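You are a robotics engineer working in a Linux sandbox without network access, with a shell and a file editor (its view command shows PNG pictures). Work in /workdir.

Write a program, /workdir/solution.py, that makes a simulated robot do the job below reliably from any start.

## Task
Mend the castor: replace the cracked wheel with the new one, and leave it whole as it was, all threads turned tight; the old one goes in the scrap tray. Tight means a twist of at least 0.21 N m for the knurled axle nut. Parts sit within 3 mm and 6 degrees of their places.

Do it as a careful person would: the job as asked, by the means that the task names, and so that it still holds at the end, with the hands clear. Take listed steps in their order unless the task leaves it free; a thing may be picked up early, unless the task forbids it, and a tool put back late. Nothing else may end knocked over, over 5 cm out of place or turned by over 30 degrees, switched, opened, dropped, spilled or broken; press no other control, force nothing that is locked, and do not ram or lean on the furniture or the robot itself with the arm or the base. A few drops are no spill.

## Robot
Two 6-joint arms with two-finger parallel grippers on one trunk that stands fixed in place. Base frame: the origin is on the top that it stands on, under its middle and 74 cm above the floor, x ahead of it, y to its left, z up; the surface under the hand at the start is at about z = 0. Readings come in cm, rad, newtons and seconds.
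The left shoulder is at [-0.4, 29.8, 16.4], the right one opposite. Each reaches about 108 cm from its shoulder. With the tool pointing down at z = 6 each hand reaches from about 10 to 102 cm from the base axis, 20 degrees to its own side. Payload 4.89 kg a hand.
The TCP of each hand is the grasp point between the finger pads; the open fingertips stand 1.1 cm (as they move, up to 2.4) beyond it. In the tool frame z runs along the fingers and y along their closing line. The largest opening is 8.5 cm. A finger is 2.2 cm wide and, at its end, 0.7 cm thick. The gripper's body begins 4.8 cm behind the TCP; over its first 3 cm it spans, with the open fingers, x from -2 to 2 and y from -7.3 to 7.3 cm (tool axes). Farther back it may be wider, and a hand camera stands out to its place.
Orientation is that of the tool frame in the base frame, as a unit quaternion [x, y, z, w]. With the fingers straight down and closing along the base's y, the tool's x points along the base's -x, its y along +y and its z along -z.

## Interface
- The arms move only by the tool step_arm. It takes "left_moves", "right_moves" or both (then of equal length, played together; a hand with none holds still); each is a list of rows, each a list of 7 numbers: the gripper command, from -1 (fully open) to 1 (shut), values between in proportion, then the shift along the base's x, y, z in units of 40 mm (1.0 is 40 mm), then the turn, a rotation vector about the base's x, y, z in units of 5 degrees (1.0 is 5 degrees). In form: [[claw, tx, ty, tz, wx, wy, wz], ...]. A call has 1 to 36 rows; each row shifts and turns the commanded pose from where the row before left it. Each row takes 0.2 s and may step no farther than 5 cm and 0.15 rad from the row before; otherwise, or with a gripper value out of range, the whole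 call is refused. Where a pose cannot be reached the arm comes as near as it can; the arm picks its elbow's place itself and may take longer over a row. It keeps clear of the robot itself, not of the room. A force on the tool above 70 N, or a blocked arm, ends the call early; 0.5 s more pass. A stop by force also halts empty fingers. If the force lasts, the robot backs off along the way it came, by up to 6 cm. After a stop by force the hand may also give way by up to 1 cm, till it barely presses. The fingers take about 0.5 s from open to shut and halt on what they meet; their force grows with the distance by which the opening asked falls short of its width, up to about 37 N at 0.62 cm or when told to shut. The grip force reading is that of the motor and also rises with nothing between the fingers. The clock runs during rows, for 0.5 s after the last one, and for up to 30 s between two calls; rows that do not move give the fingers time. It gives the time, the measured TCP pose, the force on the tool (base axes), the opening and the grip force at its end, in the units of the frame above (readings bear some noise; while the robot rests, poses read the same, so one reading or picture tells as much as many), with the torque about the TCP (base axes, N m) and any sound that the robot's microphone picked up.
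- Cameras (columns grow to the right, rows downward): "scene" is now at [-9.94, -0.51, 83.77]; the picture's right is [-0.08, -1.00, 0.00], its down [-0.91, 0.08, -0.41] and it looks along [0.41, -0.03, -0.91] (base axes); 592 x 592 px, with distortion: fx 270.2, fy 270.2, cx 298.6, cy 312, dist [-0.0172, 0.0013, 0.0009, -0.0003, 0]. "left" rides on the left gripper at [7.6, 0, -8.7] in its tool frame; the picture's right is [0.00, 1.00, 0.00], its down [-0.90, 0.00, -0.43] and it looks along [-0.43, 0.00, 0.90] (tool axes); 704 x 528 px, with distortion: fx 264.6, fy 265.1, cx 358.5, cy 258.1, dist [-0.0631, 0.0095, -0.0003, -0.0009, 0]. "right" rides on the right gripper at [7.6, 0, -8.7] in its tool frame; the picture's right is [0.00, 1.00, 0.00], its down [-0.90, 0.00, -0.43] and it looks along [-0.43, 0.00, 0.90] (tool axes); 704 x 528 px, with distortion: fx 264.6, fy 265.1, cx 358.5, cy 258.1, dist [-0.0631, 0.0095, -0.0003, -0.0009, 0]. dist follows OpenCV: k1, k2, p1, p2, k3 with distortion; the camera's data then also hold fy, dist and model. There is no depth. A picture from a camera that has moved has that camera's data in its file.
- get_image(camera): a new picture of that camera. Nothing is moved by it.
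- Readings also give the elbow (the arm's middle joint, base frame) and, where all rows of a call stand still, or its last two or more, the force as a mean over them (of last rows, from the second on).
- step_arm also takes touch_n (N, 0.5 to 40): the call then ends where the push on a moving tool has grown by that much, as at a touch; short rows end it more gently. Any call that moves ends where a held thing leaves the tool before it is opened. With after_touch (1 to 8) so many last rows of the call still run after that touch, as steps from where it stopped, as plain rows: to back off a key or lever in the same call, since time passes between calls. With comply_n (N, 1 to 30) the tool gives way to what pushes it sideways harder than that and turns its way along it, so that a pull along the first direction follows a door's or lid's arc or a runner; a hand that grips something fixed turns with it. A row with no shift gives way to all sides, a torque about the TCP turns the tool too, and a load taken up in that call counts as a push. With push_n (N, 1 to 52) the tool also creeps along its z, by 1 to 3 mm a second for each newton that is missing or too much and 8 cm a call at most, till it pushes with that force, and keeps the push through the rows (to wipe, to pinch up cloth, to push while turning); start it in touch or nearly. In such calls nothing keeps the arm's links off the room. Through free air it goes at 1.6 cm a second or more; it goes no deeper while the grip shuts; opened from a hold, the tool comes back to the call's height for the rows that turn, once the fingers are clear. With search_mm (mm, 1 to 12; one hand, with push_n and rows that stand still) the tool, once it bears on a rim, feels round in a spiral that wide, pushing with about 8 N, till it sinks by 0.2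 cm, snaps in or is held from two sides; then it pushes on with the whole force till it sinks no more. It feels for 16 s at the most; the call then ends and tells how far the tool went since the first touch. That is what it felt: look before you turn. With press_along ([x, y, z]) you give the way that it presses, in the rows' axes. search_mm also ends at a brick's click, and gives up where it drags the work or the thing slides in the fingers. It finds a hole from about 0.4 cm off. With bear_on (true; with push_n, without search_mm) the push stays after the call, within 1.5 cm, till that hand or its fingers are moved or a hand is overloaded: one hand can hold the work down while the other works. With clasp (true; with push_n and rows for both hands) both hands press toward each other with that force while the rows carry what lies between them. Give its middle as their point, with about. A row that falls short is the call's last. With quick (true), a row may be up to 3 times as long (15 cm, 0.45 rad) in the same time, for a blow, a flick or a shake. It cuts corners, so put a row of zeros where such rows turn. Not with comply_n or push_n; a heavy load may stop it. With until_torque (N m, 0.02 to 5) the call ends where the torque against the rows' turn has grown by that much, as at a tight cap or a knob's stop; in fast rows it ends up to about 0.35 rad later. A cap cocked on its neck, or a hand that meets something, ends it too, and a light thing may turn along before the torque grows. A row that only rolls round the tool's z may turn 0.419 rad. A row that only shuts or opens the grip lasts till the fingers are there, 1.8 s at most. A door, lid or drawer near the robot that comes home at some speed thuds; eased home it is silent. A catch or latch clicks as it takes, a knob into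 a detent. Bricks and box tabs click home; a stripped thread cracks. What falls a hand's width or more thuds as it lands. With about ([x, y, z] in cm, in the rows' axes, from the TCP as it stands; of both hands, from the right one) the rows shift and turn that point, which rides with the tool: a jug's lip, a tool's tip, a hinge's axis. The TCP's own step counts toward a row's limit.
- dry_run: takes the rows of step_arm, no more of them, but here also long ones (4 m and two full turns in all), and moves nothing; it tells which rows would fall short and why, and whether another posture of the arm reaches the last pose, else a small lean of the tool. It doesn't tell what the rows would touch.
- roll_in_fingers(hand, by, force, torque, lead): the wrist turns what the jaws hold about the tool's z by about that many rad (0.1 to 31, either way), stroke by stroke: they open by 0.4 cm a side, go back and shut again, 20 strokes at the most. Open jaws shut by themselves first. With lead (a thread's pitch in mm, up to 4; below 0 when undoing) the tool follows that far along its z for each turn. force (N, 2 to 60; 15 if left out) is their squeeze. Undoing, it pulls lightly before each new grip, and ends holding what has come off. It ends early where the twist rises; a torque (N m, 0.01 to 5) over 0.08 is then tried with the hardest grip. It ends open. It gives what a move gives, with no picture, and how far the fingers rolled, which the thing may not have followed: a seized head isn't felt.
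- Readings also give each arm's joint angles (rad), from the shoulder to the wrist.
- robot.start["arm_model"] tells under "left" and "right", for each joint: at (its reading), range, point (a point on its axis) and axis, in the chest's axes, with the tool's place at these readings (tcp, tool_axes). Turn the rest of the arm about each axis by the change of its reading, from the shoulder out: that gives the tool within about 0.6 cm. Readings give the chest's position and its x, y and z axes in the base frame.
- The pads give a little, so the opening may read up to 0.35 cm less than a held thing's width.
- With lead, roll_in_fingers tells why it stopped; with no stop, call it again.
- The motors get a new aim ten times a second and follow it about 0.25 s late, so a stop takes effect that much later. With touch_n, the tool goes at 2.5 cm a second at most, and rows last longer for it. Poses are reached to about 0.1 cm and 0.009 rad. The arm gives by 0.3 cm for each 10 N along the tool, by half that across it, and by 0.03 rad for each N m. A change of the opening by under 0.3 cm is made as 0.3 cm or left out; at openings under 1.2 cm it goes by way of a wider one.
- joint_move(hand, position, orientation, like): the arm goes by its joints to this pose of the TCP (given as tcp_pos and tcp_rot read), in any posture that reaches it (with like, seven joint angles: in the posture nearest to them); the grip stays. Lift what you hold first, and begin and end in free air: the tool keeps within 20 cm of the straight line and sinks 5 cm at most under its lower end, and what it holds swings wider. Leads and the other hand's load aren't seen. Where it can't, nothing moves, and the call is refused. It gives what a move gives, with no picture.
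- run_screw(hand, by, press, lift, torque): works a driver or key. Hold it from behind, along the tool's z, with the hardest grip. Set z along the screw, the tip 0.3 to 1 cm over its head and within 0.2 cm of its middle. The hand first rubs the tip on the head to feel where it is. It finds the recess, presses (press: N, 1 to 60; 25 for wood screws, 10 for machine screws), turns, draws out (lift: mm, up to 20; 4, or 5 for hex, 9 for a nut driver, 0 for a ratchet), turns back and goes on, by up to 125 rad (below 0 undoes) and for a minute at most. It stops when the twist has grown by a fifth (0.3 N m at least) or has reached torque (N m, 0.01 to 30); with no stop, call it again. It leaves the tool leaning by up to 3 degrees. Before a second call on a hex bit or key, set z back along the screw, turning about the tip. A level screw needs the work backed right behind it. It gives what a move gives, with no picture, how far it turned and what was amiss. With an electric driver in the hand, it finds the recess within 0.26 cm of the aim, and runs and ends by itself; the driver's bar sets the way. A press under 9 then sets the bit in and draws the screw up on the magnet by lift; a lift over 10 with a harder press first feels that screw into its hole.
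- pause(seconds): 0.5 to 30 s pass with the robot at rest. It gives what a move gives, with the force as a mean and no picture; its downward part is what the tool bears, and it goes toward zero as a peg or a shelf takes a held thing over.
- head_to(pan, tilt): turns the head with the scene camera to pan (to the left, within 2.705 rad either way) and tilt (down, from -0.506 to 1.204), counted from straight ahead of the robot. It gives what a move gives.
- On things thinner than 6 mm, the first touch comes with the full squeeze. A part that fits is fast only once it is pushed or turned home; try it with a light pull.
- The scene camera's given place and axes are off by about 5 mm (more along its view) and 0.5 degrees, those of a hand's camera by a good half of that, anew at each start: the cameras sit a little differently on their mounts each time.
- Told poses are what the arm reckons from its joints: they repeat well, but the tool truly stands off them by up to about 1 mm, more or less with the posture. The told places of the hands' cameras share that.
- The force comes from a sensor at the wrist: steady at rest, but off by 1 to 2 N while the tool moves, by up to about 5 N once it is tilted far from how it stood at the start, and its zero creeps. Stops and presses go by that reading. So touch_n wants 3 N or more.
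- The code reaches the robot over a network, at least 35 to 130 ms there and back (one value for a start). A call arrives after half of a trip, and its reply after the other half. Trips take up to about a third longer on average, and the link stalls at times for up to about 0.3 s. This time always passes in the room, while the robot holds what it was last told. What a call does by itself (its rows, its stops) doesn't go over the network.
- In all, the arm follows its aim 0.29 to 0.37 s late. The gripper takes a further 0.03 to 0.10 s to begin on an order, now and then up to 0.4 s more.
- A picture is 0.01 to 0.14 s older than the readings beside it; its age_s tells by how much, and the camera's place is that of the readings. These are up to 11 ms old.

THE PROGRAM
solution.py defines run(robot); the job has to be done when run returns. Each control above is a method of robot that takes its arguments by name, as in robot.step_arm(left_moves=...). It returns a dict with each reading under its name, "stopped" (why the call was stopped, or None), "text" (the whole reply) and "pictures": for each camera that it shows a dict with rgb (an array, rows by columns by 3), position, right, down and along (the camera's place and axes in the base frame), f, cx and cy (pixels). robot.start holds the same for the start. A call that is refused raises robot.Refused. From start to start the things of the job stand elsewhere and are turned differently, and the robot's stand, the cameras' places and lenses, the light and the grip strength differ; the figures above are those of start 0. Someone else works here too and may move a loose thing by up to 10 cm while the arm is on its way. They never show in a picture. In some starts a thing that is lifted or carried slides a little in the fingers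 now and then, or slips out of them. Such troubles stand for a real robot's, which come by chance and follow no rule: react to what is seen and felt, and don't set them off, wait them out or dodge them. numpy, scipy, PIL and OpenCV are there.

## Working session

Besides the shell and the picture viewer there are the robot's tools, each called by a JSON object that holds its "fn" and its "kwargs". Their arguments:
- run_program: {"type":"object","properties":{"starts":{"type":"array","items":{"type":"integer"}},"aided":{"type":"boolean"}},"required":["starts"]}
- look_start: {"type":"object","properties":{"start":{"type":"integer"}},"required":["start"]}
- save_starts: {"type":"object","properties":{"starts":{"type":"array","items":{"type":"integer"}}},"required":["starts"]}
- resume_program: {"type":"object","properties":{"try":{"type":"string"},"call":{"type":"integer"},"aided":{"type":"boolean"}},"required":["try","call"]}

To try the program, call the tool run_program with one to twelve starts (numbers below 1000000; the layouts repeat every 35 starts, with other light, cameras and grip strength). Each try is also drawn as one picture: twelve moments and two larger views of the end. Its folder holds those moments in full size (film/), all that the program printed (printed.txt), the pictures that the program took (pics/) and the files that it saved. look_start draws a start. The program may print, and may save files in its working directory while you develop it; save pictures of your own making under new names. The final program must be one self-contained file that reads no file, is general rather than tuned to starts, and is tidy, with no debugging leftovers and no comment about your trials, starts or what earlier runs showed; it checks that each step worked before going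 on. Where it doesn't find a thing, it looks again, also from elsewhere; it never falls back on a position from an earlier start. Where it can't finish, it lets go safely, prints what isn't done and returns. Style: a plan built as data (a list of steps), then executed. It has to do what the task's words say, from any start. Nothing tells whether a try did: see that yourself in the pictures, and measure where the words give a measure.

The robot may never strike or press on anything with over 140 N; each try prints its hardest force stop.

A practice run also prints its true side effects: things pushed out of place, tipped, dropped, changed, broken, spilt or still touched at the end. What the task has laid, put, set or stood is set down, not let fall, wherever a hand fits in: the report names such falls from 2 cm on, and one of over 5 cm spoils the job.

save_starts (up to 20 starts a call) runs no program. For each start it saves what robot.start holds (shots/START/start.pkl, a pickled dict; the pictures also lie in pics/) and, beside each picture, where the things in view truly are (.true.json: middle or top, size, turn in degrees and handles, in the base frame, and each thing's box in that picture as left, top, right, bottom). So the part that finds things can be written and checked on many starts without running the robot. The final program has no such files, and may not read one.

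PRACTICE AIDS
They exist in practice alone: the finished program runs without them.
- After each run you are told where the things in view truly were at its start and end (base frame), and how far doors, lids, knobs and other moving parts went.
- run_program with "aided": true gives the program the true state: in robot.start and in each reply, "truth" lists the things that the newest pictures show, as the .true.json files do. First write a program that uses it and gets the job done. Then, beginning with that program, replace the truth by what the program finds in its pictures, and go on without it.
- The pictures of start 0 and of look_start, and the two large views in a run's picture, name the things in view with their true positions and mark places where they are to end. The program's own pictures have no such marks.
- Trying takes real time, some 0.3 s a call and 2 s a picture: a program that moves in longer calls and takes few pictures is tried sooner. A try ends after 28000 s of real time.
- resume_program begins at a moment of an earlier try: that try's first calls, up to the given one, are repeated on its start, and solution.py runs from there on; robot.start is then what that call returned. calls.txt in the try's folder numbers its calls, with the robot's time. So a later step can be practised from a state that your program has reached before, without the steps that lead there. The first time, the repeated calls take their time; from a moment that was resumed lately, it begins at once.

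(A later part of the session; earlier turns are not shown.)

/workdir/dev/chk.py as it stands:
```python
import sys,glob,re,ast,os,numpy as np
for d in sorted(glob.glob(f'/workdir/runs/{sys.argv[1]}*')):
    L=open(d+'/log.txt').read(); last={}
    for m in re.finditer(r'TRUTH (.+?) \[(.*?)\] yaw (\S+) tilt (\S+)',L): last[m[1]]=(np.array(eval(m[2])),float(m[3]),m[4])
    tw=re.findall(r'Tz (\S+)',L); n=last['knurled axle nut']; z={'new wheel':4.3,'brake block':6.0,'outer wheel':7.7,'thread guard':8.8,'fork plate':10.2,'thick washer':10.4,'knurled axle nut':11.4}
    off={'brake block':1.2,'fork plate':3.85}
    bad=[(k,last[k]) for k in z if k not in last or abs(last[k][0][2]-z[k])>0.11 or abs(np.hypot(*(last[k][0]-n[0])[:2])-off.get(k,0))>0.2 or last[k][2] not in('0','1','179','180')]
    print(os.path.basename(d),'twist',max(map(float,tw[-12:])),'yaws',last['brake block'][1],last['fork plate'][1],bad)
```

{"fn": "run_program", "kwargs": {"starts": [148,149,151,152,153,154,155,156,157,158,159,160], "aided": true}}

```text
start 148: the program ran to its end; ended at 838 s after 554 calls; force stops 0; side effects: none; picture: runs/044_start148/film.png
truly, at the start (base frame, cm): new wheel middle [53.0, -21.5, 1.4], turned 7.0 degrees; brake block middle [29.1, -14.7, 6.0], turned -45.0 degrees; outer wheel middle [28.3, -15.6, 7.7], turned -45.0 degrees; thread guard middle [28.3, -15.6, 8.8], turned -45.0 degrees; fork plate middle [31.0, -12.8, 10.2], turned -45.0 degrees; thick washer middle [28.3, -15.6, 10.4], turned -45.0 degrees; knurled axle nut middle [28.3, -15.6, 11.4], turned -45.0 degrees; cracked wheel middle [28.3, -15.6, 4.3], turned -45.0 degrees; scrap tray top [8.1, 13.1, 0.4], turned -45.0 degrees; leaflet middle [51.5, 7.7, 13.3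], turned -45.0 degrees
truly, at the end (base frame, cm): new wheel middle [28.3, -15.5, 4.3], turned 8.0 degrees; outer wheel middle [28.3, -15.5, 7.7], turned -45.0 degrees; thread guard middle [28.3, -15.5, 8.8], turned -46.0 degrees; fork plate middle [31.0, -12.9, 10.2], turned -45.0 degrees; knurled axle nut middle [28.3, -15.6, 11.4], turned -175.0 degrees; cracked wheel middle [8.2, 13.2, 1.8], turned -75.0 degrees; scrap tray top [8.1, 13.1, 0.4], turned -45.0 degrees; leaflet middle [51.5, 7.7, 13.3], turned -45.0 degrees
The castor is mended.

start 149: the program ran to its end; ended at 799 s after 563 calls; force stops 0; side effects: none; picture: runs/044_start149/film.png
truly, at the start (base frame, cm): new wheel middle [48.1, -19.2, 1.4], turned -50.0 degrees; brake block middle [29.1, -14.7, 6.0], turned -45.0 degrees; outer wheel middle [28.3, -15.6, 7.7], turned -45.0 degrees; thread guard middle [28.3, -15.6, 8.8], turned -45.0 degrees; fork plate middle [31.0, -12.8, 10.2], turned -45.0 degrees; knurled axle nut middle [28.3, -15.6, 11.4], turned -45.0 degrees; cracked wheel middle [28.3, -15.6, 4.3], turned -45.0 degrees; scrap tray top [8.1, 13.1, 0.4], turned -45.0 degrees; leaflet middle [50.7, 7.7, 13.3], turned -44.0 degrees
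truly, at the end (base frame, cm): new wheel middle [28.3, -15.6, 4.3], turned -49.0 degrees; brake block middle [29.1, -14.7, 6.0], turned -44.0 degrees; outer wheel middle [28.3, -15.6, 7.7], turned -45.0 degrees; thread guard middle [28.3, -15.6, 8.8], turned -44.0 degrees; fork plate middle [31.0, -12.8, 10.2], turned -45.0 degrees; knurled axle nut middle [28.3, -15.6, 11.4], turned -174.0 degrees; cracked wheel middle [7.9, 13.3, 1.8], turned 45.0 degrees; scrap tray top [8.1, 13.1, 0.4], turned -45.0 degrees; leaflet middle [50.7, 7.7, 13.3], turned -44.0 degrees
Trouble in the step 'fit the thread guard': the thread guard has moved
The castor is mended.

start 151: the program ran to its end; ended at 822 s after 553 calls; force stops 0; side effects: none; picture: runs/044_start151/film.png
truly, at the start (base frame, cm): new wheel middle [40.6, -25.4, 1.4], turned -113.0 degrees; brake block middle [29.1, -14.7, 6.0], turned -45.0 degrees; outer wheel middle [28.3, -15.6, 7.7], turned -45.0 degrees; thread guard middle [28.3, -15.6, 8.8], turned -45.0 degrees; fork plate middle [31.0, -12.8, 10.2], turned -45.0 degrees; thick washer middle [28.3, -15.6, 10.4], turned -45.0 degrees; knurled axle nut middle [28.3, -15.6, 11.4], turned -45.0 degrees; cracked wheel middle [28.3, -15.6, 4.3], turned -45.0 degrees; scrap tray top [8.1, 13.1, 0.4], turned -45.0 degrees; leaflet middle [51.5, 7.7, 13.3], turned -45.0 degrees
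truly, at the end (base frame, cm): new wheel middle [28.3, -15.6, 4.3], turned -113.0 degrees; outer wheel middle [28.3, -15.6, 7.7], turned -45.0 degrees; thread guard middle [28.3, -15.5, 8.8], turned -45.0 degrees; fork plate middle [31.0, -12.8, 10.2], turned -45.0 degrees; knurled axle nut middle [28.3, -15.6, 11.4], turned -173.0 degrees; cracked wheel middle [8.0, 13.2, 1.8], turned 45.0 degrees; scrap tray top [8.1, 13.1, 0.4], turned -45.0 degrees; leaflet middle [51.5, 7.7, 13.3], turned -45.0 degrees
The castor is mended.

start 152: the program ran to its end; ended at 888 s after 588 calls; force stops 0; side effects: none; picture: runs/044_start152/film.png
truly, at the start (base frame, cm): new wheel middle [43.6, -23.3, 1.4], turned -105.0 degrees; brake block middle [29.1, -14.7, 6.0], turned -45.0 degrees; outer wheel middle [28.3, -15.6, 7.7], turned -45.0 degrees; thread guard middle [28.3, -15.6, 8.8], turned -45.0 degrees; fork plate middle [31.0, -12.8, 10.2], turned -45.0 degrees; thick washer middle [28.3, -15.6, 10.4], turned -45.0 degrees; knurled axle nut middle [28.3, -15.6, 11.4], turned -45.0 degrees; cracked wheel middle [28.3, -15.6, 4.3], turned -45.0 degrees; scrap tray top [8.1, 13.1, 0.4], turned -45.0 degrees; leaflet middle [48.7, 7.0, 13.3], turned -44.0 degrees
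truly, at the end (base frame, cm): new wheel middle [28.3, -15.5, 4.3], turned -105.0 degrees; brake block middle [29.1, -14.7, 6.0], turned -45.0 degrees; outer wheel middle [28.3, -15.5, 7.7], turned -45.0 degrees; thread guard middle [28.3, -15.5, 8.8], turned -38.0 degrees; fork plate middle [31.0, -12.9, 10.2], turned -45.0 degrees; thick washer middle [28.3, -15.5, 10.4], turned 45.0 degrees; knurled axle nut middle [28.3, -15.6, 11.4], turned -175.0 degrees; cracked wheel middle [8.4, 13.2, 1.8], turned -40.0 degrees; scrap tray top [8.1, 13.1, 0.4], turned -45.0 degrees; leaflet middle [48.7, 7.0, 13.3], turned -44.0 degrees
Trouble in the step 'fit the thread guard': stopped in row 7 (right hand): the held thing left the tool; the commanded pose is now
inspect thread guard table [23.4  1.9  0.5] 0 true ([23.4, 1.9, 0.5], 0)
The castor is mended.

start 153: the program ran to its end; ended at 846 s after 567 calls; force stops 0; side effects: none; picture: runs/044_start153/film.png
truly, at the start (base frame, cm): new wheel middle [44.3, -23.8, 1.4], turned -38.0 degrees; brake block middle [29.1, -14.7, 6.0], turned -45.0 degrees; outer wheel middle [28.3, -15.6, 7.7], turned -45.0 degrees; thread guard middle [28.3, -15.6, 8.8], turned -45.0 degrees; fork plate middle [31.0, -12.8, 10.2], turned -45.0 degrees; thick washer middle [28.3, -15.6, 10.4], turned -45.0 degrees; knurled axle nut middle [28.3, -15.6, 11.4], turned -45.0 degrees; cracked wheel middle [28.3, -15.6, 4.3], turned -45.0 degrees; scrap tray top [8.1, 13.1, 0.4], turned -45.0 degrees; leaflet middle [53.0, 2.5, 13.3], turned -48.0 degrees
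truly, at the end (base frame, cm): new wheel middle [28.3, -15.6, 4.3], turned -37.0 degrees; brake block middle [29.1, -14.7, 6.0], turned -45.0 degrees; outer wheel middle [28.3, -15.6, 7.7], turned -36.0 degrees; thread guard middle [28.3, -15.5, 8.8], turned -45.0 degrees; fork plate middle [31.0, -12.9, 10.2], turned -45.0 degrees; thick washer middle [28.3, -15.6, 10.4], turned 45.0 degrees; knurled axle nut middle [28.3, -15.6, 11.4], turned -173.0 degrees; cracked wheel middle [8.3, 13.2, 1.8], turned -75.0 degrees; scrap tray top [8.1, 13.1, 0.4], turned -45.0 degrees; leaflet middle [53.0, 2.5, 13.3], turned -48.0 degrees
Trouble in the step 'take off the brake block': stopped in row 7 (right hand): the held thing left the tool; the commanded pose is
inspect brake block table [ 56.1 -47.9   1. ] 0 true ([56.1, -47.8, 1.0], 0)
The castor is mended.

start 154: the program ran to its end; ended at 866 s after 571 calls; force stops 0; side effects: none; picture: runs/044_start154/film.png
truly, at the start (base frame, cm): new wheel middle [19.0, 2.4, 1.4], turned 76.0 degrees; brake block middle [27.7, 13.3, 6.0], turned -135.0 degrees; outer wheel middle [26.9, 14.1, 7.7], turned -135.0 degrees; thread guard middle [26.9, 14.1, 8.8], turned -135.0 degrees; fork plate middle [29.6, 11.4, 10.2], turned -135.0 degrees; thick washer middle [26.9, 14.1, 10.4], turned -135.0 degrees; knurled axle nut middle [26.9, 14.1, 11.4], turned -135.0 degrees; cracked wheel middle [26.9, 14.1, 4.3], turned -135.0 degrees; scrap tray top [55.5, 34.3, 0.4], turned -135.0 degrees; leaflet middle [51.8, -1.9, 13.3], turned -135.0 degrees; scrap tray middle [55.5, 34.3, 2.0], turned -135.0 degrees
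truly, at the end (base frame, cm): new wheel middle [26.9, 14.1, 4.3], turned 76.0 degrees; brake block middle [27.7, 13.3, 6.0], turned -135.0 degrees; outer wheel middle [26.9, 14.1, 7.7], turned -135.0 degrees; thread guard middle [26.8, 14.1, 8.8], turned -127.0 degrees; fork plate middle [29.6, 11.4, 10.2], turned -135.0 degrees; knurled axle nut middle [26.9, 14.1, 11.4], turned -2.0 degrees; cracked wheel middle [55.7, 34.1, 1.8], turned -135.0 degrees; scrap tray top [55.5, 34.3, 0.4], turned -135.0 degrees; leaflet middle [51.8, -1.9, 13.3], turned -135.0 degrees
Trouble in the step 'fit the fork plate': the fork plate isn't where it was
inspect fork plate table [34.7 40.   0.7] 0 true ([34.7, 40.1, 0.8], 0)
The castor is mended.

start 155: the program ran to its end; ended at 886 s after 608 calls; force stops 0; side effects: none; picture: runs/044_start155/film.png
truly, at the start (base frame, cm): new wheel middle [43.6, -19.7, 1.4], turned 69.0 degrees; outer wheel middle [28.3, -15.6, 7.7], turned -45.0 degrees; thread guard middle [28.3, -15.6, 8.8], turned -45.0 degrees; fork plate middle [31.0, -12.8, 10.2], turned -45.0 degrees; thick washer middle [28.3, -15.6, 10.4], turned -45.0 degrees; knurled axle nut middle [28.3, -15.6, 11.4], turned -45.0 degrees; cracked wheel middle [28.3, -15.6, 4.3], turned -45.0 degrees; scrap tray top [8.1, 13.1, 0.4], turned -45.0 degrees; leaflet middle [50.0, 5.8, 13.3], turned -44.0 degrees
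truly, at the end (base frame, cm): new wheel middle [28.3, -15.6, 4.3], turned 69.0 degrees; outer wheel middle [28.3, -15.6, 7.7], turned -45.0 degrees; thread guard middle [28.3, -15.6, 8.8], turned -45.0 degrees; fork plate middle [31.0, -12.9, 10.2], turned -45.0 degrees; thick washer middle [28.3, -15.6, 10.4], turned 45.0 degrees; knurled axle nut middle [28.3, -15.6, 11.4], turned -171.0 degrees; cracked wheel middle [8.3, 13.3, 1.8], turned -75.0 degrees; scrap tray top [8.1, 13.1, 0.4], turned -45.0 degrees; leaflet middle [50.0, 5.8, 13.3], turned -44.0 degrees
Trouble in the step 'fit the brake block': the brake block has moved
Trouble in the step 'fit the fork plate': the fork plate has slid in the fingers
inspect fork plate table [ 40.7 -44.3   0.7] 0 true ([40.7, -44.3, 0.8], 0)
The castor is mended.

start 156: the program ran to its end; ended at 901 s after 602 calls; force stops 0; side effects: none; picture: runs/044_start156/film.png
truly, at the start (base frame, cm): new wheel middle [45.0, -25.6, 1.4], turned 71.0 degrees; outer wheel middle [24.7, -12.0, 7.7], turned -45.0 degrees; thread guard middle [24.7, -12.0, 8.8], turned -45.0 degrees; fork plate middle [27.5, -9.3, 10.2], turned -45.0 degrees; knurled axle nut middle [24.7, -12.0, 11.4], turned -45.0 degrees; cracked wheel middle [24.7, -12.0, 4.3], turned -45.0 degrees; scrap tray top [4.6, 16.6, 0.4], turned -45.0 degrees; leaflet middle [41.4, 9.0, 13.3], turned -33.0 degrees
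truly, at the end (base frame, cm): new wheel middle [24.7, -12.0, 4.3], turned 72.0 degrees; outer wheel middle [24.7, -12.0, 7.7], turned -44.0 degrees; thread guard middle [24.8, -12.0, 8.8], turned -45.0 degrees; fork plate middle [27.5, -9.3, 10.2], turned -45.0 degrees; knurled axle nut middle [24.7, -12.0, 11.4], turned -171.0 degrees; cracked wheel middle [4.8, 16.7, 1.8], turned -45.0 degrees; scrap tray top [4.6, 16.6, 0.4], turned -45.0 degrees; leaflet middle [41.4, 9.0, 13.3], turned -33.0 degrees
Trouble in the step 'take off the fork plate': the fork plate didn't come to stand where it should
inspect fork plate table [ 42.7 -42.3   0.7] 0 true ([42.7, -42.3, 0.8], 0)
Trouble in the step 'take off the outer wheel': stopped in row 13 (right hand): the held thing left the tool; the commanded pose i
inspect outer wheel seat [ 24.7 -12.    7.6] 0 true ([24.8, -12.0, 7.7], 0)
The castor is mended.

start 157: the program ran to its end; ended at 982 s after 623 calls; force stops 0; side effects: none; picture: runs/044_start157/film.png
truly, at the start (base frame, cm): new wheel middle [21.5, -15.5, 1.4], turned 145.0 degrees; outer wheel middle [26.9, 14.1, 7.7], turned -135.0 degrees; thread guard middle [26.9, 14.1, 8.8], turned -135.0 degrees; fork plate middle [29.6, 11.4, 10.2], turned -135.0 degrees; knurled axle nut middle [26.9, 14.1, 11.4], turned -135.0 degrees; cracked wheel middle [26.9, 14.1, 4.3], turned -135.0 degrees; scrap tray top [55.5, 34.3, 0.4], turned -135.0 degrees; scrap tray middle [55.5, 34.3, 2.0], turned -135.0 degrees; leaflet middle [55.2, -1.1, 13.3], turned -137.0 degrees
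truly, at the end (base frame, cm): new wheel middle [26.9, 14.1, 4.3], turned 145.0 degrees; outer wheel middle [26.9, 14.1, 7.7], turned -155.0 degrees; thread guard middle [26.9, 14.2, 8.8], turned -135.0 degrees; fork plate middle [29.6, 11.4, 10.2], turned -134.0 degrees; knurled axle nut middle [26.9, 14.1, 11.4], turned 91.0 degrees; cracked wheel middle [55.8, 34.1, 1.8], turned -135.0 degrees; leaflet middle [55.2, -1.1, 13.3], turned -137.0 degrees
Trouble in the step 'fit the outer wheel': stopped in row 6 (left hand): the held thing left the tool; the commanded pose is now t
inspect outer wheel table [44.5 53.7  1.4] 0 true ([44.6, 53.7, 1.4], 0)
Trouble in the step 'fit the washer': stopped in row 10 (left hand): the held thing left the tool; the commanded pose is now the m
inspect washer table [40.5 20.3  0.2] 0 true ([40.6, 20.3, 0.3], 0)
The castor is mended.

start 158: the program ran to its end; ended at 843 s after 562 calls; force stops 0; side effects: none; picture: runs/044_start158/film.png
truly, at the start (base frame, cm): new wheel middle [47.8, -30.7, 1.4], turned -105.0 degrees; brake block middle [29.1, -14.7, 6.0], turned -45.0 degrees; outer wheel middle [28.3, -15.6, 7.7], turned -45.0 degrees; thread guard middle [28.3, -15.6, 8.8], turned -45.0 degrees; fork plate middle [31.0, -12.8, 10.2], turned -45.0 degrees; thick washer middle [28.3, -15.6, 10.4], turned -45.0 degrees; knurled axle nut middle [28.3, -15.6, 11.4], turned -45.0 degrees; cracked wheel middle [28.3, -15.6, 4.3], turned -45.0 degrees; scrap tray top [8.1, 13.1, 0.4], turned -45.0 degrees; leaflet middle [55.5, -1.6, 13.3], turned -41.0 degrees
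truly, at the end (base frame, cm): new wheel middle [28.3, -15.5, 4.3], turned -104.0 degrees; outer wheel middle [28.3, -15.5, 7.7], turned -45.0 degrees; thread guard middle [28.3, -15.5, 8.8], turned -45.0 degrees; fork plate middle [31.0, -12.8, 10.2], turned -45.0 degrees; thick washer middle [28.3, -15.5, 10.4], turned 45.0 degrees; knurled axle nut middle [28.3, -15.6, 11.4], turned -175.0 degrees; cracked wheel middle [8.2, 13.0, 1.8], turned 45.0 degrees; scrap tray top [8.1, 13.1, 0.4], turned -45.0 degrees; leaflet middle [55.5, -1.6, 13.3], turned -41.0 degrees
The castor is mended.

start 159: the program ran to its end; ended at 806 s after 551 calls; force stops 0; side effects: none; picture: runs/044_start159/film.png
truly, at the start (base frame, cm): new wheel middle [42.3, -26.6, 1.4], turned -145.0 degrees; brake block middle [29.1, -14.7, 6.0], turned -45.0 degrees; outer wheel middle [28.3, -15.6, 7.7], turned -45.0 degrees; thread guard middle [28.3, -15.6, 8.8], turned -45.0 degrees; fork plate middle [31.0, -12.8, 10.2], turned -45.0 degrees; thick washer middle [28.3, -15.6, 10.4], turned -45.0 degrees; knurled axle nut middle [28.3, -15.6, 11.4], turned -45.0 degrees; cracked wheel middle [28.3, -15.6, 4.3], turned -45.0 degrees; scrap tray top [8.1, 13.1, 0.4], turned -45.0 degrees; leaflet middle [51.5, 7.7, 13.3], turned -45.0 degrees
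truly, at the end (base frame, cm): new wheel middle [28.3, -15.6, 4.3], turned -145.0 degrees; outer wheel middle [28.3, -15.6, 7.7], turned -45.0 degrees; thread guard middle [28.3, -15.5, 8.8], turned -45.0 degrees; fork plate middle [31.0, -12.9, 10.2], turned -45.0 degrees; thick washer middle [28.3, -15.6, 10.4], turned 46.0 degrees; knurled axle nut middle [28.3, -15.6, 11.4], turned -175.0 degrees; cracked wheel middle [8.2, 13.4, 1.8], turned -45.0 degrees; scrap tray top [8.1, 13.1, 0.4], turned -45.0 degrees; leaflet middle [51.5, 7.7, 13.3], turned -45.0 degrees
The castor is mended.

start 160: the program ran to its end; ended at 800 s after 562 calls; force stops 0; side effects: none; picture: runs/044_start160/film.png
truly, at the start (base frame, cm): new wheel middle [32.2, -24.1, 1.4], turned -72.0 degrees; brake block middle [25.6, -11.2, 6.0], turned -45.0 degrees; outer wheel middle [24.7, -12.0, 7.7], turned -45.0 degrees; thread guard middle [24.7, -12.0, 8.8], turned -45.0 degrees; fork plate middle [27.5, -9.3, 10.2], turned -45.0 degrees; thick washer middle [24.7, -12.0, 10.4], turned -45.0 degrees; knurled axle nut middle [24.7, -12.0, 11.4], turned -45.0 degrees; cracked wheel middle [24.7, -12.0, 4.3], turned -45.0 degrees; scrap tray top [4.6, 16.6, 0.4], turned -45.0 degrees; leaflet middle [54.4, 0.9, 13.3], turned -39.0 degrees
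truly, at the end (base frame, cm): new wheel middle [24.8, -12.0, 4.3], turned -71.0 degrees; brake block middle [25.6, -11.2, 6.0], turned -45.0 degrees; outer wheel middle [24.8, -12.0, 7.7], turned -45.0 degrees; thread guard middle [24.8, -12.0, 8.8], turned -45.0 degrees; fork plate middle [27.5, -9.3, 10.2], turned -45.0 degrees; thick washer middle [24.8, -12.0, 10.4], turned 45.0 degrees; knurled axle nut middle [24.7, -12.0, 11.4], turned -169.0 degrees; cracked wheel middle [4.7, 16.8, 1.8], turned -45.0 degrees; scrap tray top [4.6, 16.6, 0.4], turned -45.0 degrees; leaflet middle [54.4, 0.9, 13.3], turned -39.0 degrees
The castor is mended.
```

```bash
cd /workdir && cat build.sh && diff -rq src src_v8; ./build.sh && wc -l solution.py && awk 'length>120' solution.py | wc -l; python3 -m pyflakes solution.py 2>&1 | head; python3 dev/chk.py 044 2>&1 | tail -30
```

```text
#!/bin/bash
cd /workdir
if [ $# = 0 ]; then cat src/*.py > solution.py; else cat src/*.py dev/harness.py "$@" > solution.py; fi
python3 -m py_compile solution.py && wc -l solution.py
1747 solution.py
1747 solution.py
0
python3.13: No module named pyflakes
044_start148 twist 0.6 yaws -45.0 -45.0 []
044_start149 twist 0.58 yaws -44.0 -45.0 []
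044_start151 twist 0.52 yaws -45.0 -45.0 []
044_start152 twist 0.56 yaws -45.0 -45.0 []
044_start153 twist 0.57 yaws -45.0 -45.0 []
044_start154 twist 0.53 yaws -135.0 -135.0 []
044_start155 twist 0.54 yaws -45.0 -45.0 []
044_start156 twist 0.6 yaws -45.0 -45.0 []
044_start157 twist 0.53 yaws -135.0 -134.0 []
044_start158 twist 0.64 yaws -45.0 -45.0 []
044_start159 twist 0.57 yaws -45.0 -45.0 []
044_start160 twist 0.65 yaws -45.0 -45.0 []
```

```bash
cd /workdir && sed -n 1,620p solution.py
```

```text
import contextlib
import functools
import itertools
from dataclasses import dataclass, field
from typing import Callable

import cv2
import numpy as np
from scipy import ndimage, optimize, spatial
from scipy.spatial.transform import Rotation

UP = np.array([0.0, 0.0, 1.0])


class Trouble(Exception):
    """A step did not work."""


# ---------------------------------------------------------------- poses (4 x 4 matrices, cm)

def pose(place=(0, 0, 0), turn=(0, 0, 0)):
    matrix = np.eye(4)
    matrix[:3, :3] = Rotation.from_rotvec(turn).as_matrix()
    matrix[:3, 3] = place
    return matrix


def level(x, y, z, yaw=0.0):
    return pose((x, y, z), (0, 0, yaw))


def leaning(angle):
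    """A turn about the fingers' closing line; above zero it lifts the hand's camera."""
    return pose(turn=(0, angle, 0))


def at_height(matrix, z):
    return level(0, 0, z - matrix[2, 3]) @ matrix


def raised(matrix, by):
    return level(0, 0, by) @ matrix


def carry(matrix, points):
    return np.asarray(points, float) @ matrix[:3, :3].T + matrix[:3, 3]


def inverse(matrix):
    return np.linalg.inv(matrix)


def yaw_of(matrix):
    return np.arctan2(matrix[1, 0], matrix[0, 0])


def tilt_of(matrix):
    return np.arccos(np.clip(matrix[2, 2], -1, 1))


def slant_of(matrix):
    """What is left of a pose's turn once its yaw is taken out, as a rotation vector."""
    return turn_of(level(0, 0, 0, -yaw_of(matrix)) @ matrix)


def turn_of(matrix):
    return Rotation.from_matrix(matrix[:3, :3]).as_rotvec()


def wrap(angle):
    return (angle + np.pi) % (2 * np.pi) - np.pi


def turns(count):
    return np.arange(count) * 2 * np.pi / count


def distance(a, b):
    """Distance between two poses in the table's plane."""
    return float(np.hypot(*(a - b)[:2, 3]))


def clear_of(points, poses, margin):
    """Which points are farther than the margin from all these poses, in the table's plane."""
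    return np.all([np.hypot(*(points - where[:3, 3])[:, :2].T) > margin for where in poses]
                  + [np.ones(len(points), bool)], axis=0)


def alike(a, b):
    change = inverse(a) @ b
    return np.linalg.norm(change[:3, 3]) < 1.0 and np.linalg.norm(turn_of(change)) < 0.3


# ---------------------------------------------------------------- shapes

class Shape:
    """Edges that show in pictures, solids that hide them, and points of known colour."""

    SPACING = 0.2

    def __init__(self):
        self.points = self.tangents = self.facings = np.zeros((0, 3))
        self.solids = []
        self.patches = []

    def _edge(self, points, tangents, facings=0.0):
        self.points = np.vstack([self.points, points])
        self.tangents = np.vstack([self.tangents, np.broadcast_to(tangents, points.shape)])
        self.facings = np.vstack([self.facings, np.broadcast_to(facings, points.shape)])
        return self

    def circle(self, radius, z, x=0.0, wall=0):
        """With wall, it shows only where its wall, which faces outward (1) or inward (-1), faces the eye."""
        angle = turns(int(np.clip(2 * np.pi * radius / self.SPACING, 24, 90)))
        outward = np.c_[np.cos(angle), np.sin(angle), 0 * angle]
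        return self._edge((x, 0, z) + radius * outward, np.cross(UP, outward), wall * outward)

    def line(self, a, b):
        a, b = np.array(a, float), np.array(b, float)
        length = np.linalg.norm(b - a)
        count = int(np.clip(length / self.SPACING, 4, 40))
        return self._edge(a + np.outer((np.arange(count) + 1) / (count + 1), b - a), (b - a) / length)

    def rectangle(self, xs, ys, z):
        corners = [(xs[0], ys[0], z), (xs[1], ys[0], z), (xs[1], ys[1], z), (xs[0], ys[1], z)]
        for a, b in zip(corners, corners[1:] + corners[:1]):
            self.line(a, b)
        return self

    def cylinder(self, radius, zs, x=0.0, rims=()):
        self.solids.append((np.array([x - radius, -radius, zs[0]]), np.array([x + radius, radius, zs[1]]), True))
        for z in rims:
            self.circle(radius, z, x)
        return self

    def box(self, xs, ys, zs, rims=()):
        low, high = np.sort([xs, ys, zs], axis=1).T
        self.solids.append((low, high, False))
        for z in rims:
            self.rectangle(xs, ys, z)
        return self

    def patch(self, colour, points):
        self.patches.append((colour, np.array(points, float)))
        return self

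    def band(self, colour, radius, z, count=12):
        angle = turns(count)
        return self.patch(colour, np.c_[radius * np.cos(angle), radius * np.sin(angle), np.full(count, z)])

    def area(self, colour, xs, ys, z):
        return self.patch(colour, [(x, y, z) for x in xs for y in ys])

    def add(self, other, z):
        """Takes in another shape, raised by z."""
        self._edge(other.points + z * UP, other.tangents, other.facings)
        self.solids += [(low + z * UP, high + z * UP, is_round) for low, high, is_round in other.solids]
        return self

    def wireframe(self):
        """A shape with all the edges of the solids."""
        shape = Shape()
        for low, high, is_round in self.solids:
            xs, ys, zs = zip(low, high)
            if is_round:
                shape.cylinder(high[1], zs, np.mean(xs), rims=zs)
            else:
                shape.box(xs, ys, zs, rims=zs)
                for x, y in itertools.product(xs, ys):
                    shape.line((x, y, zs[0]), (x, y, zs[1]))
        return shape

    def padded(self, margin):
        shape = Shape()
        shape.solids = [(low - margin, high + margin, is_round) for low, high, is_round in self.solids]
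        return shape

    def surface(self):
        """Points all over the solids, at most 1 cm apart."""
        found = []
        for low, high, is_round in self.solids:
            axes = [np.linspace(-1, 1, int(size) + 3) for size in high - low]
            unit = np.stack(np.meshgrid(*axes), -1).reshape(-1, 3)
            unit = unit[np.abs(unit).max(axis=1) == 1]
            if is_round:
                unit[:, :2] /= np.maximum(np.hypot(*unit[:, :2].T), 1)[:, None]
            found.append((low + high) / 2 + unit * (high - low) / 2)
        return np.vstack(found)

    def facing_up(self, where):
        """The patches, cut down to their points that show from straight above in this pose."""
        up = where[2, :3]
        return [(colour, points[~self.hides(points + 0.15 * up, 1e3 * up)]) for colour, points in self.patches]

    @property
    def colour(self):
        return self.patches[0][0]

    def coloured(self, where):
        """Its points of its main colour that show from above in this pose."""
        return np.vstack([points for colour, points in self.facing_up(where) if colour == self.colour])

    def gap(self, points):
        """Least distance of points from the solids, but for those solids that they all stay above."""
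        least = np.inf
        for low, high, is_round in self.solids:
            if high[2] + 0.05 > points[:, 2].min():
                off, half = np.abs(points - (low + high) / 2), (high - low) / 2
                if is_round:
                    off[:, 0], off[:, 1] = np.hypot(off[:, 0], off[:, 1]), 0
                least = min(least, np.linalg.norm(np.maximum(off - half, 0), axis=1).min())
        return least

    def contains(self, points):
        return self.hides(points, points + 1e-3 * UP)

    def hides(self, points, eye):
        """Which points lie behind a solid as seen from the eye, all in the shape's frame."""
        ray = eye - points
        ray = np.where(np.abs(ray) < 1e-9, 1e-9, ray)
        hidden = np.zeros(len(points), bool)
        for low, high, is_round in self.solids:
            ends = np.stack([(low + 0.01 - points) / ray, (high - 0.01 - points) / ray])
            enter, leave = ends.min(0).max(1), ends.max(0).min(1)
            if is_round:
                off = points[:, :2] - (low[:2] + high[:2]) / 2
                square = (ray[:, :2] ** 2).sum(1)
                middle = -(off * ray[:, :2]).sum(1) / square
                half = middle ** 2 - ((off ** 2).sum(1) - ((high[0] - low[0]) / 2 - 0.01) ** 2) / square
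                half = np.where(half > 0, np.sqrt(np.abs(half)), -1.0)
                enter, leave = np.maximum(enter, middle - half), np.minimum(leave, middle + half)
            hidden |= np.maximum(enter, 0) < np.minimum(leave, 1)
        return hidden


def fingertip(opening):
    """How far the fingertips stand beyond the TCP at this opening."""
    return float(np.interp(opening, [0, 2.0, 3.5, 4.5, 5.5, 6.5, 7.5, 8.5],
                           [2.36, 2.39, 2.29, 2.14, 1.96, 1.73, 1.44, 1.07]))


def gripper_shape(opening):
    """The gripper in the hand's frame: the tool's, turned so that z is up."""
    tip, half = -fingertip(opening), opening / 2
    shape = Shape().box((-3.9, 3.9), (-4.2, 4.2), (7.4, 14)).box((-2.1, 2.1), (-4.5, 4.5), (4.7, 9))
    for side in (-1, 1):
        shape.box((-1.25, 1.25), (side * (half - 0.12), side * (half + 0.95)), (tip - 0.15, tip + 4.0))
        shape.box((-1.3, 1.3), (side * half, side * (half + 1.8)), (tip + 1.2, tip + 4.2))
        shape.box((-2.1, 2.1), (side * (half - 0.2), side * (half + 3.4)), (tip + 3.6, 9))
        shape.box((-2.1, 2.1), (side * 0.6, side * 7.4), (tip + 5.6, 9))
    return shape


@functools.cache
def hand_points(opening):
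    """Points all over the gripper, its camera and the wrist."""
    shape = gripper_shape(opening).cylinder(6.5, (13, 30))
    for out, back in ((8.4, 7.6), (9.6, 9.2), (11, 11.3)):
        shape.box((-out, 0), (-3.2, 3.2), (back, 14))
    return np.maximum(shape.surface, (-np.inf, -np.inf, -fingertip(opening)))


def mast_shape():
    """The foot of the robot's head, and its pole, which leans back."""
    shape = Shape().cylinder(5.0, (0, 10)).box((-15, 8.5), (-3.2, 3.2), (9, 13))
    for z in range(13, 50, 4):
        shape.cylinder(2.3, (z, z + 4), x=1.5 - 0.23 * z)
    return shape


# ---------------------------------------------------------------- the castor and its parts
# A part's origin is at its foot, in the middle of its axle hole; x points to the castor's swivel.

def nut_shape():
    shape = Shape().cylinder(1.49, (0, 1.5), rims=(0, 1.5)).circle(0.46, 1.5).circle(0.46, 0)
    return shape.band("brass", 1.0, 1.5).band("table", 2.5, 0)


def washer_shape():
    """On edge, its faces mirror the table, and only the top of its rim shows its colour."""
    shape = Shape().cylinder(1.3, (0, 0.48), rims=(0, 0.48)).circle(0.5, 0.48).circle(0.5, 0)
    return shape.band("steel", 0.9, 0.44).area("steel", (-1.2,), (0, -0.3, 0.3), 0.24).band("table", 2.0, 0)


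def plate_shape():
    shape = Shape().box((-1.77, 9.5), (-1.77, 1.77), (0, 0.63), rims=(0.35, 0.63))
    for side in (-1, 1):
        shape.box((2.3, 7.29), (side * 1.46, side * 1.75), (0.63, 1.45), rims=(1.45,))
    shape.circle(0.45, 0.63).circle(0.41, 0.63, x=8.4)
    shape.area("steel", (-1.2, 1.2, 3, 5, 7, 9), (-1.0, 1.0), 0.63)
    return shape.area("table", (-1, 1.5, 4, 6.5, 9), (-2.9, 2.9), 0).area("table", (-2.6, 10.3), (-1, 1), 0)


def overturned_plate():
    shape = plate_shape().wireframe()
    for z in (0, 0.63):
        shape.circle(0.45, z).circle(0.41, z, x=8.4)
    shape.area("steel", (3, 5, -1.2, 1.2, 7, 9), (-1.0, 1.0), 0.05)
    return shape.area("steel", (3, 5, -1, 1, 7, 9), (-1.7, 1.7), 0.3).area("steel", (3, 4.8, 6.6), (-1.7, 1.7), 1.1)


def guard_shape():
    shape = Shape().cylinder(2.39, (0, 1.0), rims=(0.08, 1.0)).circle(0.58, 1.0)
    return shape.band("black", 1.6, 1.0).band("table", 3.3, 0)


def overturned_guard():
    shape = Shape().cylinder(2.39, (0.8, 1.0)).circle(2.39, 0).circle(2.39, 0.95, wall=1).circle(0.56, 0.8)
    return shape.circle(2.05, 0, wall=-1).circle(2.05, 0.75, wall=-1).band("black", 1.6, 0.6)


def wheel_shape(colour):
    shape = Shape().cylinder(5.0, (1.0, 1.8), rims=(1.0, 1.8)).circle(4.35, 1.8)
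    shape.cylinder(1.9, (0, 2.74), rims=(2.74,)).circle(1.27, 2.74).circle(0.58, 2.74)
    return shape.band(colour, 2.8, 1.8, 10).band(colour, 4.4, 1.8, 14).band("table", 6.6, 0, 16)


def brake_shape():
    shape = Shape().box((-4.63, -2.33), (-2.1, 2.1), (0.28, 1.87), rims=(0.28, 1.87))
    shape.line((-3.96, -2.1, 1.87), (-3.96, 2.1, 1.87))
    shape.box((-2.6, -0.9), (-0.85, 0.85), (0.8, 1.27)).box((1.1, 5.4), (-0.6, 0.6), (0.8, 1.27))
    for side in (-1, 1):
        shape.line((1.3, side * 0.6, 1.27), (5.2, side * 0.6, 1.27))
    shape.cylinder(1.4, (0.8, 1.27), rims=(1.27,)).circle(0.57, 1.27)
    shape.cylinder(0.82, (0, 2.0), x=6.02, rims=(2.0,)).circle(0.28, 2.0, x=6.02)
    shape.area("red", (-3.1,), (-1.5, -0.5, 0.5, 1.5), 1.87).area("red", (-1.6, 1.6, 2.6, 3.6, 4.6), (0,), 1.27)
    return shape.area("table", (2.5, 4.0, 6.0), (-1.9, 1.9), 0)


def frame_shape():
    """What stays on the table: base plate, post, swivel, clamp block and axle."""
    shape = Shape().box((-4.05, 16.55), (-4.54, 4.54), (0, 0.5), rims=(0, 0.5))
    shape.box((7.4, 9.4), (-1.7, 1.7), (0.5, 9.35), rims=(9.35,))
    shape.box((12.0, 15.0), (-2.3, 2.3), (0.5, 8.0))
    shape.box((9.4, 11.3), (-3.3, 3.3), (2.6, 9.3)).box((-1.8, 9.4), (-1.8, 1.8), (0.5, 2.5))
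    shape.box((14.6, 16.4), (-0.9, 0.9), (5.0, 6.9))
    shape.cylinder(2.4, (2.5, 3.5)).cylinder(0.55, (2.5, 11.6)).cylinder(0.55, (2.5, 7.2), x=6.0)
    shape.area("blue", (5.5, 8, 12.5, 15.5), (-3.8, 3.8), 0.5).area("blue", (13, 14.2), (-1.5, 1.5), 8.0)
    return shape.area("table", (-2, 3, 8, 13), (-7.5, 7.5), 0).area("table", (-7.5,), (-3, 3), 0)


def castor_shape(parts):
    """The whole castor, with these parts on their seats."""
    shape = frame_shape()
    for part in parts:
        shape.add(part.shape, part.seat)
    shape.band("brass", 0.9, 12.2).band("grey", 4.0, 8.2)
    return shape.area("steel", (3, 5, 7, 9), (-0.8, 0.8), 10.1)


def tray_shape():
    shape = Shape().box((-8, 8), (-8, 8), (0, 0.4))
    for side in (-1, 1):
        shape.box((side * 7.6, side * 8), (-8, 8), (0, 4)).box((-8, 8), (side * 7.6, side * 8), (0, 4))
        shape.line((side * 7.95, -7, 4), (side * 7.95, 7, 4)).line((-7, side * 7.95, 4), (7, side * 7.95, 4))
        shape.area("table", (side * 11,), (-5, 0, 5), 0).area("table", (-5, 0, 5), (side * 11,), 0)
        shape.area("yellow", (side * 6.6,), (-6.6, 0, 6.6), 3).area("yellow", (0,), (side * 6.6,), 3)
    return shape


MAST, FRAME = mast_shape(), frame_shape()
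JOINT = Shape().cylinder(4.5, (-4.5, 4.5)).surface[::3]


PLAY = 1.3               # how much wider than a part the jaws open for it
NARROW = 0.5             # the same where there is little room
LEANS = (0, 0.2, -0.2, 0.4, -0.4, 0.6, -0.6, 0.8, -0.85, 1.0)


@dataclass(eq=False)
class Part:
    name: str
    shape: Shape
    seat: float = 0.0        # height of its foot on the axle
    width: float = 0.0       # between the fingers
    bite: float = 0.0        # height of the fingertips above its foot
    faces: tuple = ()        # heights of the faces by which it is gripped when it stands on edge
    grip_x: float = 0.0      # where it is gripped, from its axle hole
    is_round: bool = True
    overturned: Shape = None  # how it looks on edge and upside down; None if either face may be up
    place: str = "seat"      # seat, axle (above its seat), hand, table, tray, astray (seen elsewhere) or lost
    where: np.ndarray = None

    @property
    def grip(self):
        """The hand's pose in the part's frame."""
        return level(self.grip_x, 0, self.bite + fingertip(self.width))

    @property
    def is_thin(self):
        return self.height < 0.6

    @property
    def height(self):
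        return self.shape.surface[:, 2].max()

    @property
    def pinch(self):
        """The point midway between those that the fingers press on."""
        return level(self.grip_x, 0, (self.bite + self.height) / 2)

    def lowest(self, where):
        return carry(where, self.shape.surface)[:, 2].min()

    def looks(self, where):
        """The shape by which it is known in this pose."""
        return self.overturned if self.overturned and tilt_of(where) > 1.0 else self.shape

    def attitudes(self):
        """The ways in which it may lie on something after a fall, as poses over its middle."""
        if self.is_round:
            ways = [(0, 0, 1), (0, 0.35, 6), (0, 0.68, 10), (0, 1.0, 12), (0, np.pi / 2, 16)]
            ways += [(np.pi, 0, 1), (np.pi, 0.4, 6)] if self.overturned else []
        else:
            ways = [(0, 0, 36), (0, 0.3, 36), (0, -0.3, 36), (np.pi / 2, 0, 36), (-np.pi / 2, 0, 36)]
            ways += [(np.pi, pitch, 36) for pitch in (0, 0.3, -0.3)] if self.overturned else []
        for roll, pitch, count in ways:
            for yaw in turns(count):
                turned = level(0, 0, 0, yaw) @ leaning(pitch) @ pose(turn=(roll, 0, 0))
                points = carry(turned, self.shape.surface)
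                yield level(*-(points.min(0) + points.max(0))[:2] / 2, -points[:, 2].min()) @ turned

    def lean_to_level(self, hand):
        """The lean to which a hand that grips it from this pose must go to bring it level."""
        axis = self.where[:3, 2] @ hand[:3, :3]
        axis *= 1 if self.overturned or axis[2] >= 0 else -1
        return -np.arctan2(axis[0], axis[2])

    def side_grips(self, yaws):
        """Poses of the hand across the part's width, each with how far from square it would then be held."""
        axis, place = self.where[:3, 2], (self.where @ self.pinch)[:3, 3]
        depth = (self.height - self.bite) / 2
        place[2] = max(place[2], self.lowest(self.where) + min(self.bite, 0.2) + depth)
        closing = np.cross(UP, axis) if self.is_round else self.where[:3, 1]
        exact = list(np.arctan2(-closing[0], closing[1]) + turns(2)) if closing[:2].any() else []
        for yaw in exact + (yaws if self.is_round and abs(axis[2]) > 0.93 else []):
            frame = level(*place, yaw)
            aside = abs(axis @ frame[:3, 1])
            for lean in {*LEANS, np.clip(-self.lean_to_level(frame), min(LEANS), max(LEANS))} if aside < 0.8 else ():
                hand = pinching(frame, lean, self.width, depth)
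                needed = self.lean_to_level(hand)
                yield max(0.8 * needed, -needed) + aside, hand

    def face_grips(self):
        """Poses of the hand on the faces of a part that stands on edge."""
        axis = self.where[:3, 2]
        for closing in (axis, -axis) if abs(axis[2]) < 0.6 else ():
            along = np.cross(closing, UP) / np.hypot(*closing[:2])
            frame = self.where @ level(self.grip_x, 0, np.mean(self.faces))
            frame[:3, :3] = np.c_[along, closing, np.cross(along, closing)]
            frame = frame @ level(0, 0, self.shape.surface[:, 1].max() - 0.8)
            for lean in LEANS:
                yield 1.5 + abs(lean), pinching(frame, lean, np.ptp(self.faces), 0.8)

    def grips(self, yaws):
        """All the ways to pinch it where it lies, the squarest first: (how far from square, hand pose, width)."""
        grips = [(*grip, self.width) for grip in self.side_grips(yaws)]
        grips += [(*grip, np.ptp(self.faces)) for grip in self.face_grips()]
        return [(askew, hand, width) for askew, hand, width in sorted(grips, key=lambda grip: round(grip[0], 3))
                if self.shape.gap(carry(inverse(self.where) @ hand, hand_points(width + PLAY))) > 0.05]


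def pinching(frame, lean, width, depth):
    """The pose of a leaning hand that pinches at a frame's origin, with the fingertips at most depth below it."""
    inward = np.clip(0.5 * depth / max(abs(np.sin(lean)), 1e-6), 0.5, 1.1)
    upward = (depth - inward * abs(np.sin(lean))) / np.cos(lean)
    return frame @ leaning(lean) @ level(np.sign(lean) * (inward - 1.1), 0, fingertip(width) - upward)


def make_parts():
    parts = [
        Part("cracked wheel", wheel_shape("brown"), 2.88, 3.78, 2.12, (1.0, 1.8)),
        Part("brake block", brake_shape(), 4.95, 4.2, 0.5, (0.28, 1.87), -3.55, False),
        Part("outer wheel", wheel_shape("grey"), 6.26, 3.78, 2.12, (1.0, 1.8)),
        Part("thread guard", guard_shape(), 8.25, 4.76, 0.2, (0, 1.0), overturned=overturned_guard()),
        Part("fork plate", plate_shape(), 9.4, 3.6, 0.2, (0, 1.55), 4.2, False, overturned_plate()),
        Part("washer", washer_shape(), 10.12, 2.65, 0.08, (0, 0.48)),
        Part("nut", nut_shape(), 10.63, 2.96, 0.3, (0, 1.5)),
        Part("new wheel", wheel_shape("grey"), 2.88, 3.78, 2.12, (1.0, 1.8), place="table"),
    ]
    return {part.name: part for part in parts}


# ---------------------------------------------------------------- pictures

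# Least and most greenness, warmth and lightness (logarithmic), counted from the table's colour.
COLOURS = {
    "table": ((-0.085, -0.07, -1.4), (0.12, 0.07, 0.7)),
    "grey": ((-0.25, -0.09, -1.0), (-0.085, 0.09, 1.2)),
    "steel": ((-0.25, -0.09, -1.0), (-0.075, 0.11, 1.2)),
    "black": ((-0.30, -0.12, -3.0), (-0.07, 0.12, -0.35)),
    "brass": ((-0.16, 0.11, -0.9), (0.25, 0.65, 1.0)),
    "brown": ((-0.22, 0.10, -1.4), (0.03, 0.45, 0.3)),
    "yellow": ((0.05, 0.38, -1.4), (1.40, 1.90, 0.8)),
    "red": ((-1.20, 0.25, -1.5), (-0.25, 1.20, 0.6)),
    "blue": ((-0.50, -0.80, -1.8), (0.00, -0.13, 0.6)),
}
COLOUR_BLUR = np.array([0.03, 0.04, 0.2])


def told_pose(picture):
    axes = np.stack([picture["right"], picture["down"], picture["along"]], axis=1)
    return pose(picture["position"], Rotation.from_matrix(axes).as_rotvec())


class View:
    """One picture, the camera's nominal pose and its correction, and the table's colour in that camera."""

    def __init__(self, picture, nominal, correction, table_colour=None, blockers=()):
        self.rgb = np.asarray(picture["rgb"])[:, :, :3].astype(np.float32)
        self.nominal, self.correction = nominal, correction
        self.focal = np.array([picture["f"], picture.get("fy", picture["f"])])
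        self.centre = np.array([picture["cx"], picture["cy"]])
        self.dist = np.asarray(picture.get("dist", np.zeros(5)), float)
        self.blockers = blockers
        self._slopes = {}
        red, green, blue = np.log(cv2.GaussianBlur(self.rgb, (0, 0), 0.9) + 4).transpose(2, 0, 1)
        self.colours = np.dstack([green - (red + blue) / 2, (red - blue) / 2, (red + green + blue) / 3])
        self.table_colour = self._commonest_green() if table_colour is None else table_colour

    def _commonest_green(self):
        ahead = np.mgrid[5:70, -45:45, 0:1].reshape(3, -1).T
        colours = sample(self.colours, self.project(ahead[self.sees(ahead)]))
        alike = np.abs(colours[::10, None, :2] - colours[:, :2]).max(axis=2) < 0.035
        best = (alike @ (np.clip(colours[:, 0] - 0.05, 0, 0.12) * (colours[:, 2] > 3.9))).argmax()
        return np.median(colours[alike[best]], axis=0)

    @property
    def camera(self):
        return self.nominal @ pose(self.correction[:3], self.correction[3:])

    def project(self, points):
        """Pixels of points; those behind the camera or far aside land outside the picture."""
        local = carry(inverse(self.camera), points)
        depth = np.maximum(local[..., 2], 1e-3)
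        x, y = local[..., 0] / depth, local[..., 1] / depth
        k1, k2, p1, p2, k3 = self.dist
        r2 = np.minimum(x * x + y * y, 4.0)
        radial = 1 + r2 * (k1 + r2 * (k2 + r2 * k3))
        bent = np.stack([x * radial + 2 * p1 * x * y + p2 * (r2 + 2 * x * x),
                         y * radial + p1 * (r2 + 2 * y * y) + 2 * p2 * x * y], axis=-1)
        return np.where(r2[..., None] < 4.0, bent * self.focal + self.centre, -1e3)

    def inside(self, pixels, margin=3):
        size = np.array(self.rgb.shape[1::-1])
        return ((pixels >= margin) & (pixels < size - 1 - margin)).all(axis=-1)

    def sees(self, points, blockers=()):
        """Which points are in the picture and hidden neither by the gripper nor by the blockers."""
        seen = self.inside(self.project(points))
        for shape, where in [*self.blockers, *blockers]:
            back = inverse(where)
            seen &= ~shape.hides(carry(back, points), carry(back, self.camera[:3, 3]))
        return seen

    def likeness(self, colour, points):
        """From 0 to 1, how much the picture has this colour at the points."""
        low, high = COLOURS[colour]
        found = sample(self.colours, self.project(points)) - self.table_colour
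        return np.clip(0.5 + np.minimum(found - low, high - found) / COLOUR_BLUR, 0, 1).prod(axis=-1)

    def edge_strength(self, pixels, normals, blur):
        """The picture's slope across the given directions, over all three colours."""
        if blur not in self._slopes:
            smooth = cv2.GaussianBlur(np.log(self.rgb + 40), (0, 0), blur)
            self._slopes[blur] = [cv2.Sobel(smooth, cv2.CV_32F, *d) * blur / 8 for d in ((1, 0), (0, 1))]
        dx, dy = (sample(slope, pixels) for slope in self._slopes[blur])
        return np.sqrt(((dx * normals[..., :1] + dy * normals[..., 1:]) ** 2).mean(axis=-1))


def sample(image, pixels):
    """Bilinear values of an image at pixels of any array shape; zero outside it."""
    flat = pixels.reshape(-1, 2).astype(np.float32)
    padded = np.vstack([flat, np.zeros((-len(flat) % 1024 or 1024, 2), np.float32)]).reshape(-1, 1024, 2)
    values = cv2.remap(image, padded, None, cv2.INTER_LINEAR)
    return values.reshape(-1, *image.shape[2:])[:len(flat)].reshape(*pixels.shape[:-1], *image.shape[2:])


def across(directions):
    """Unit normals to directions in a picture."""
    return directions[..., ::-1] * (1, -1) / (np.linalg.norm(directions, axis=-1, keepdims=True) + 1e-12)


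def outline(view, shape, where, blockers=()):
    """The shape's visible edge points (in its own frame), with their pixels and normals."""
    points = carry(where, shape.points)
    facing = ((carry(inverse(where), view.camera[:3, 3]) - shape.points) * shape.facings).sum(axis=1) >= 0
    seen = facing & view.sees(points, [(shape, where), *blockers])
    pixels = view.project(points[seen])
    ahead = view.project(carry(where, (shape.points + 0.02 * shape.tangents)[seen]))
    return shape.points[seen], pixels, across(ahead - pixels)


def edges_in_view(shape, views, where, blockers=()):
    return sum(len(outline(view, shape, where, blockers)[0]) for view in views)


def best_shift(view, pixels, normals, span):
    """The shift, by up to span pixels, that lays an outline best on the picture's edges."""
    shifts = np.mgrid[-span:span + 1:1.5, -span:span + 1:1.5].reshape(2, -1).T
    skip = len(pixels) // 250 + 1
    strength = view.edge_strength(pixels[::skip] + shifts[:, None], normals[::skip], 1.3)
    merit = (strength / (strength + 0.05)).sum(axis=1) * (1 - 0.1 * (shifts ** 2).sum(axis=1) / span ** 2)
    return shifts[merit.argmax()]


def match_edges(view, shape, where, reach, blockers=(), span=0):
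    """Looks across each visible edge point for the picture's edge, up to reach pixels off."""
    points, pixels, normals = outline(view, shape, where, blockers)
    if span:
        pixels = pixels + best_shift(view, pixels, normals, span)
    offsets = np.arange(-reach - 0.5, reach + 0.75, 0.5)
    strength = view.edge_strength(pixels[:, None] + offsets[:, None] * normals[:, None], normals[:, None],
                                  0.8 if reach <= 3 else 1.3)
    before, here, after = strength[:, :-2], strength[:, 1:-1], strength[:, 2:]
    merit = np.where((here >= before) & (here > after), here / (here + 0.04), 0.0)
    best = (merit * np.exp(-0.5 * (offsets[1:-1] / (0.7 * reach)) ** 2)).argmax(axis=1)
    before, here, after, merit = (a[np.arange(len(best)), best] for a in (before, here, after, merit))
    offset = offsets[1:-1][best] + 0.25 * np.clip((before - after) / (before - 2 * here + after - 1e-9), -1, 1)
```

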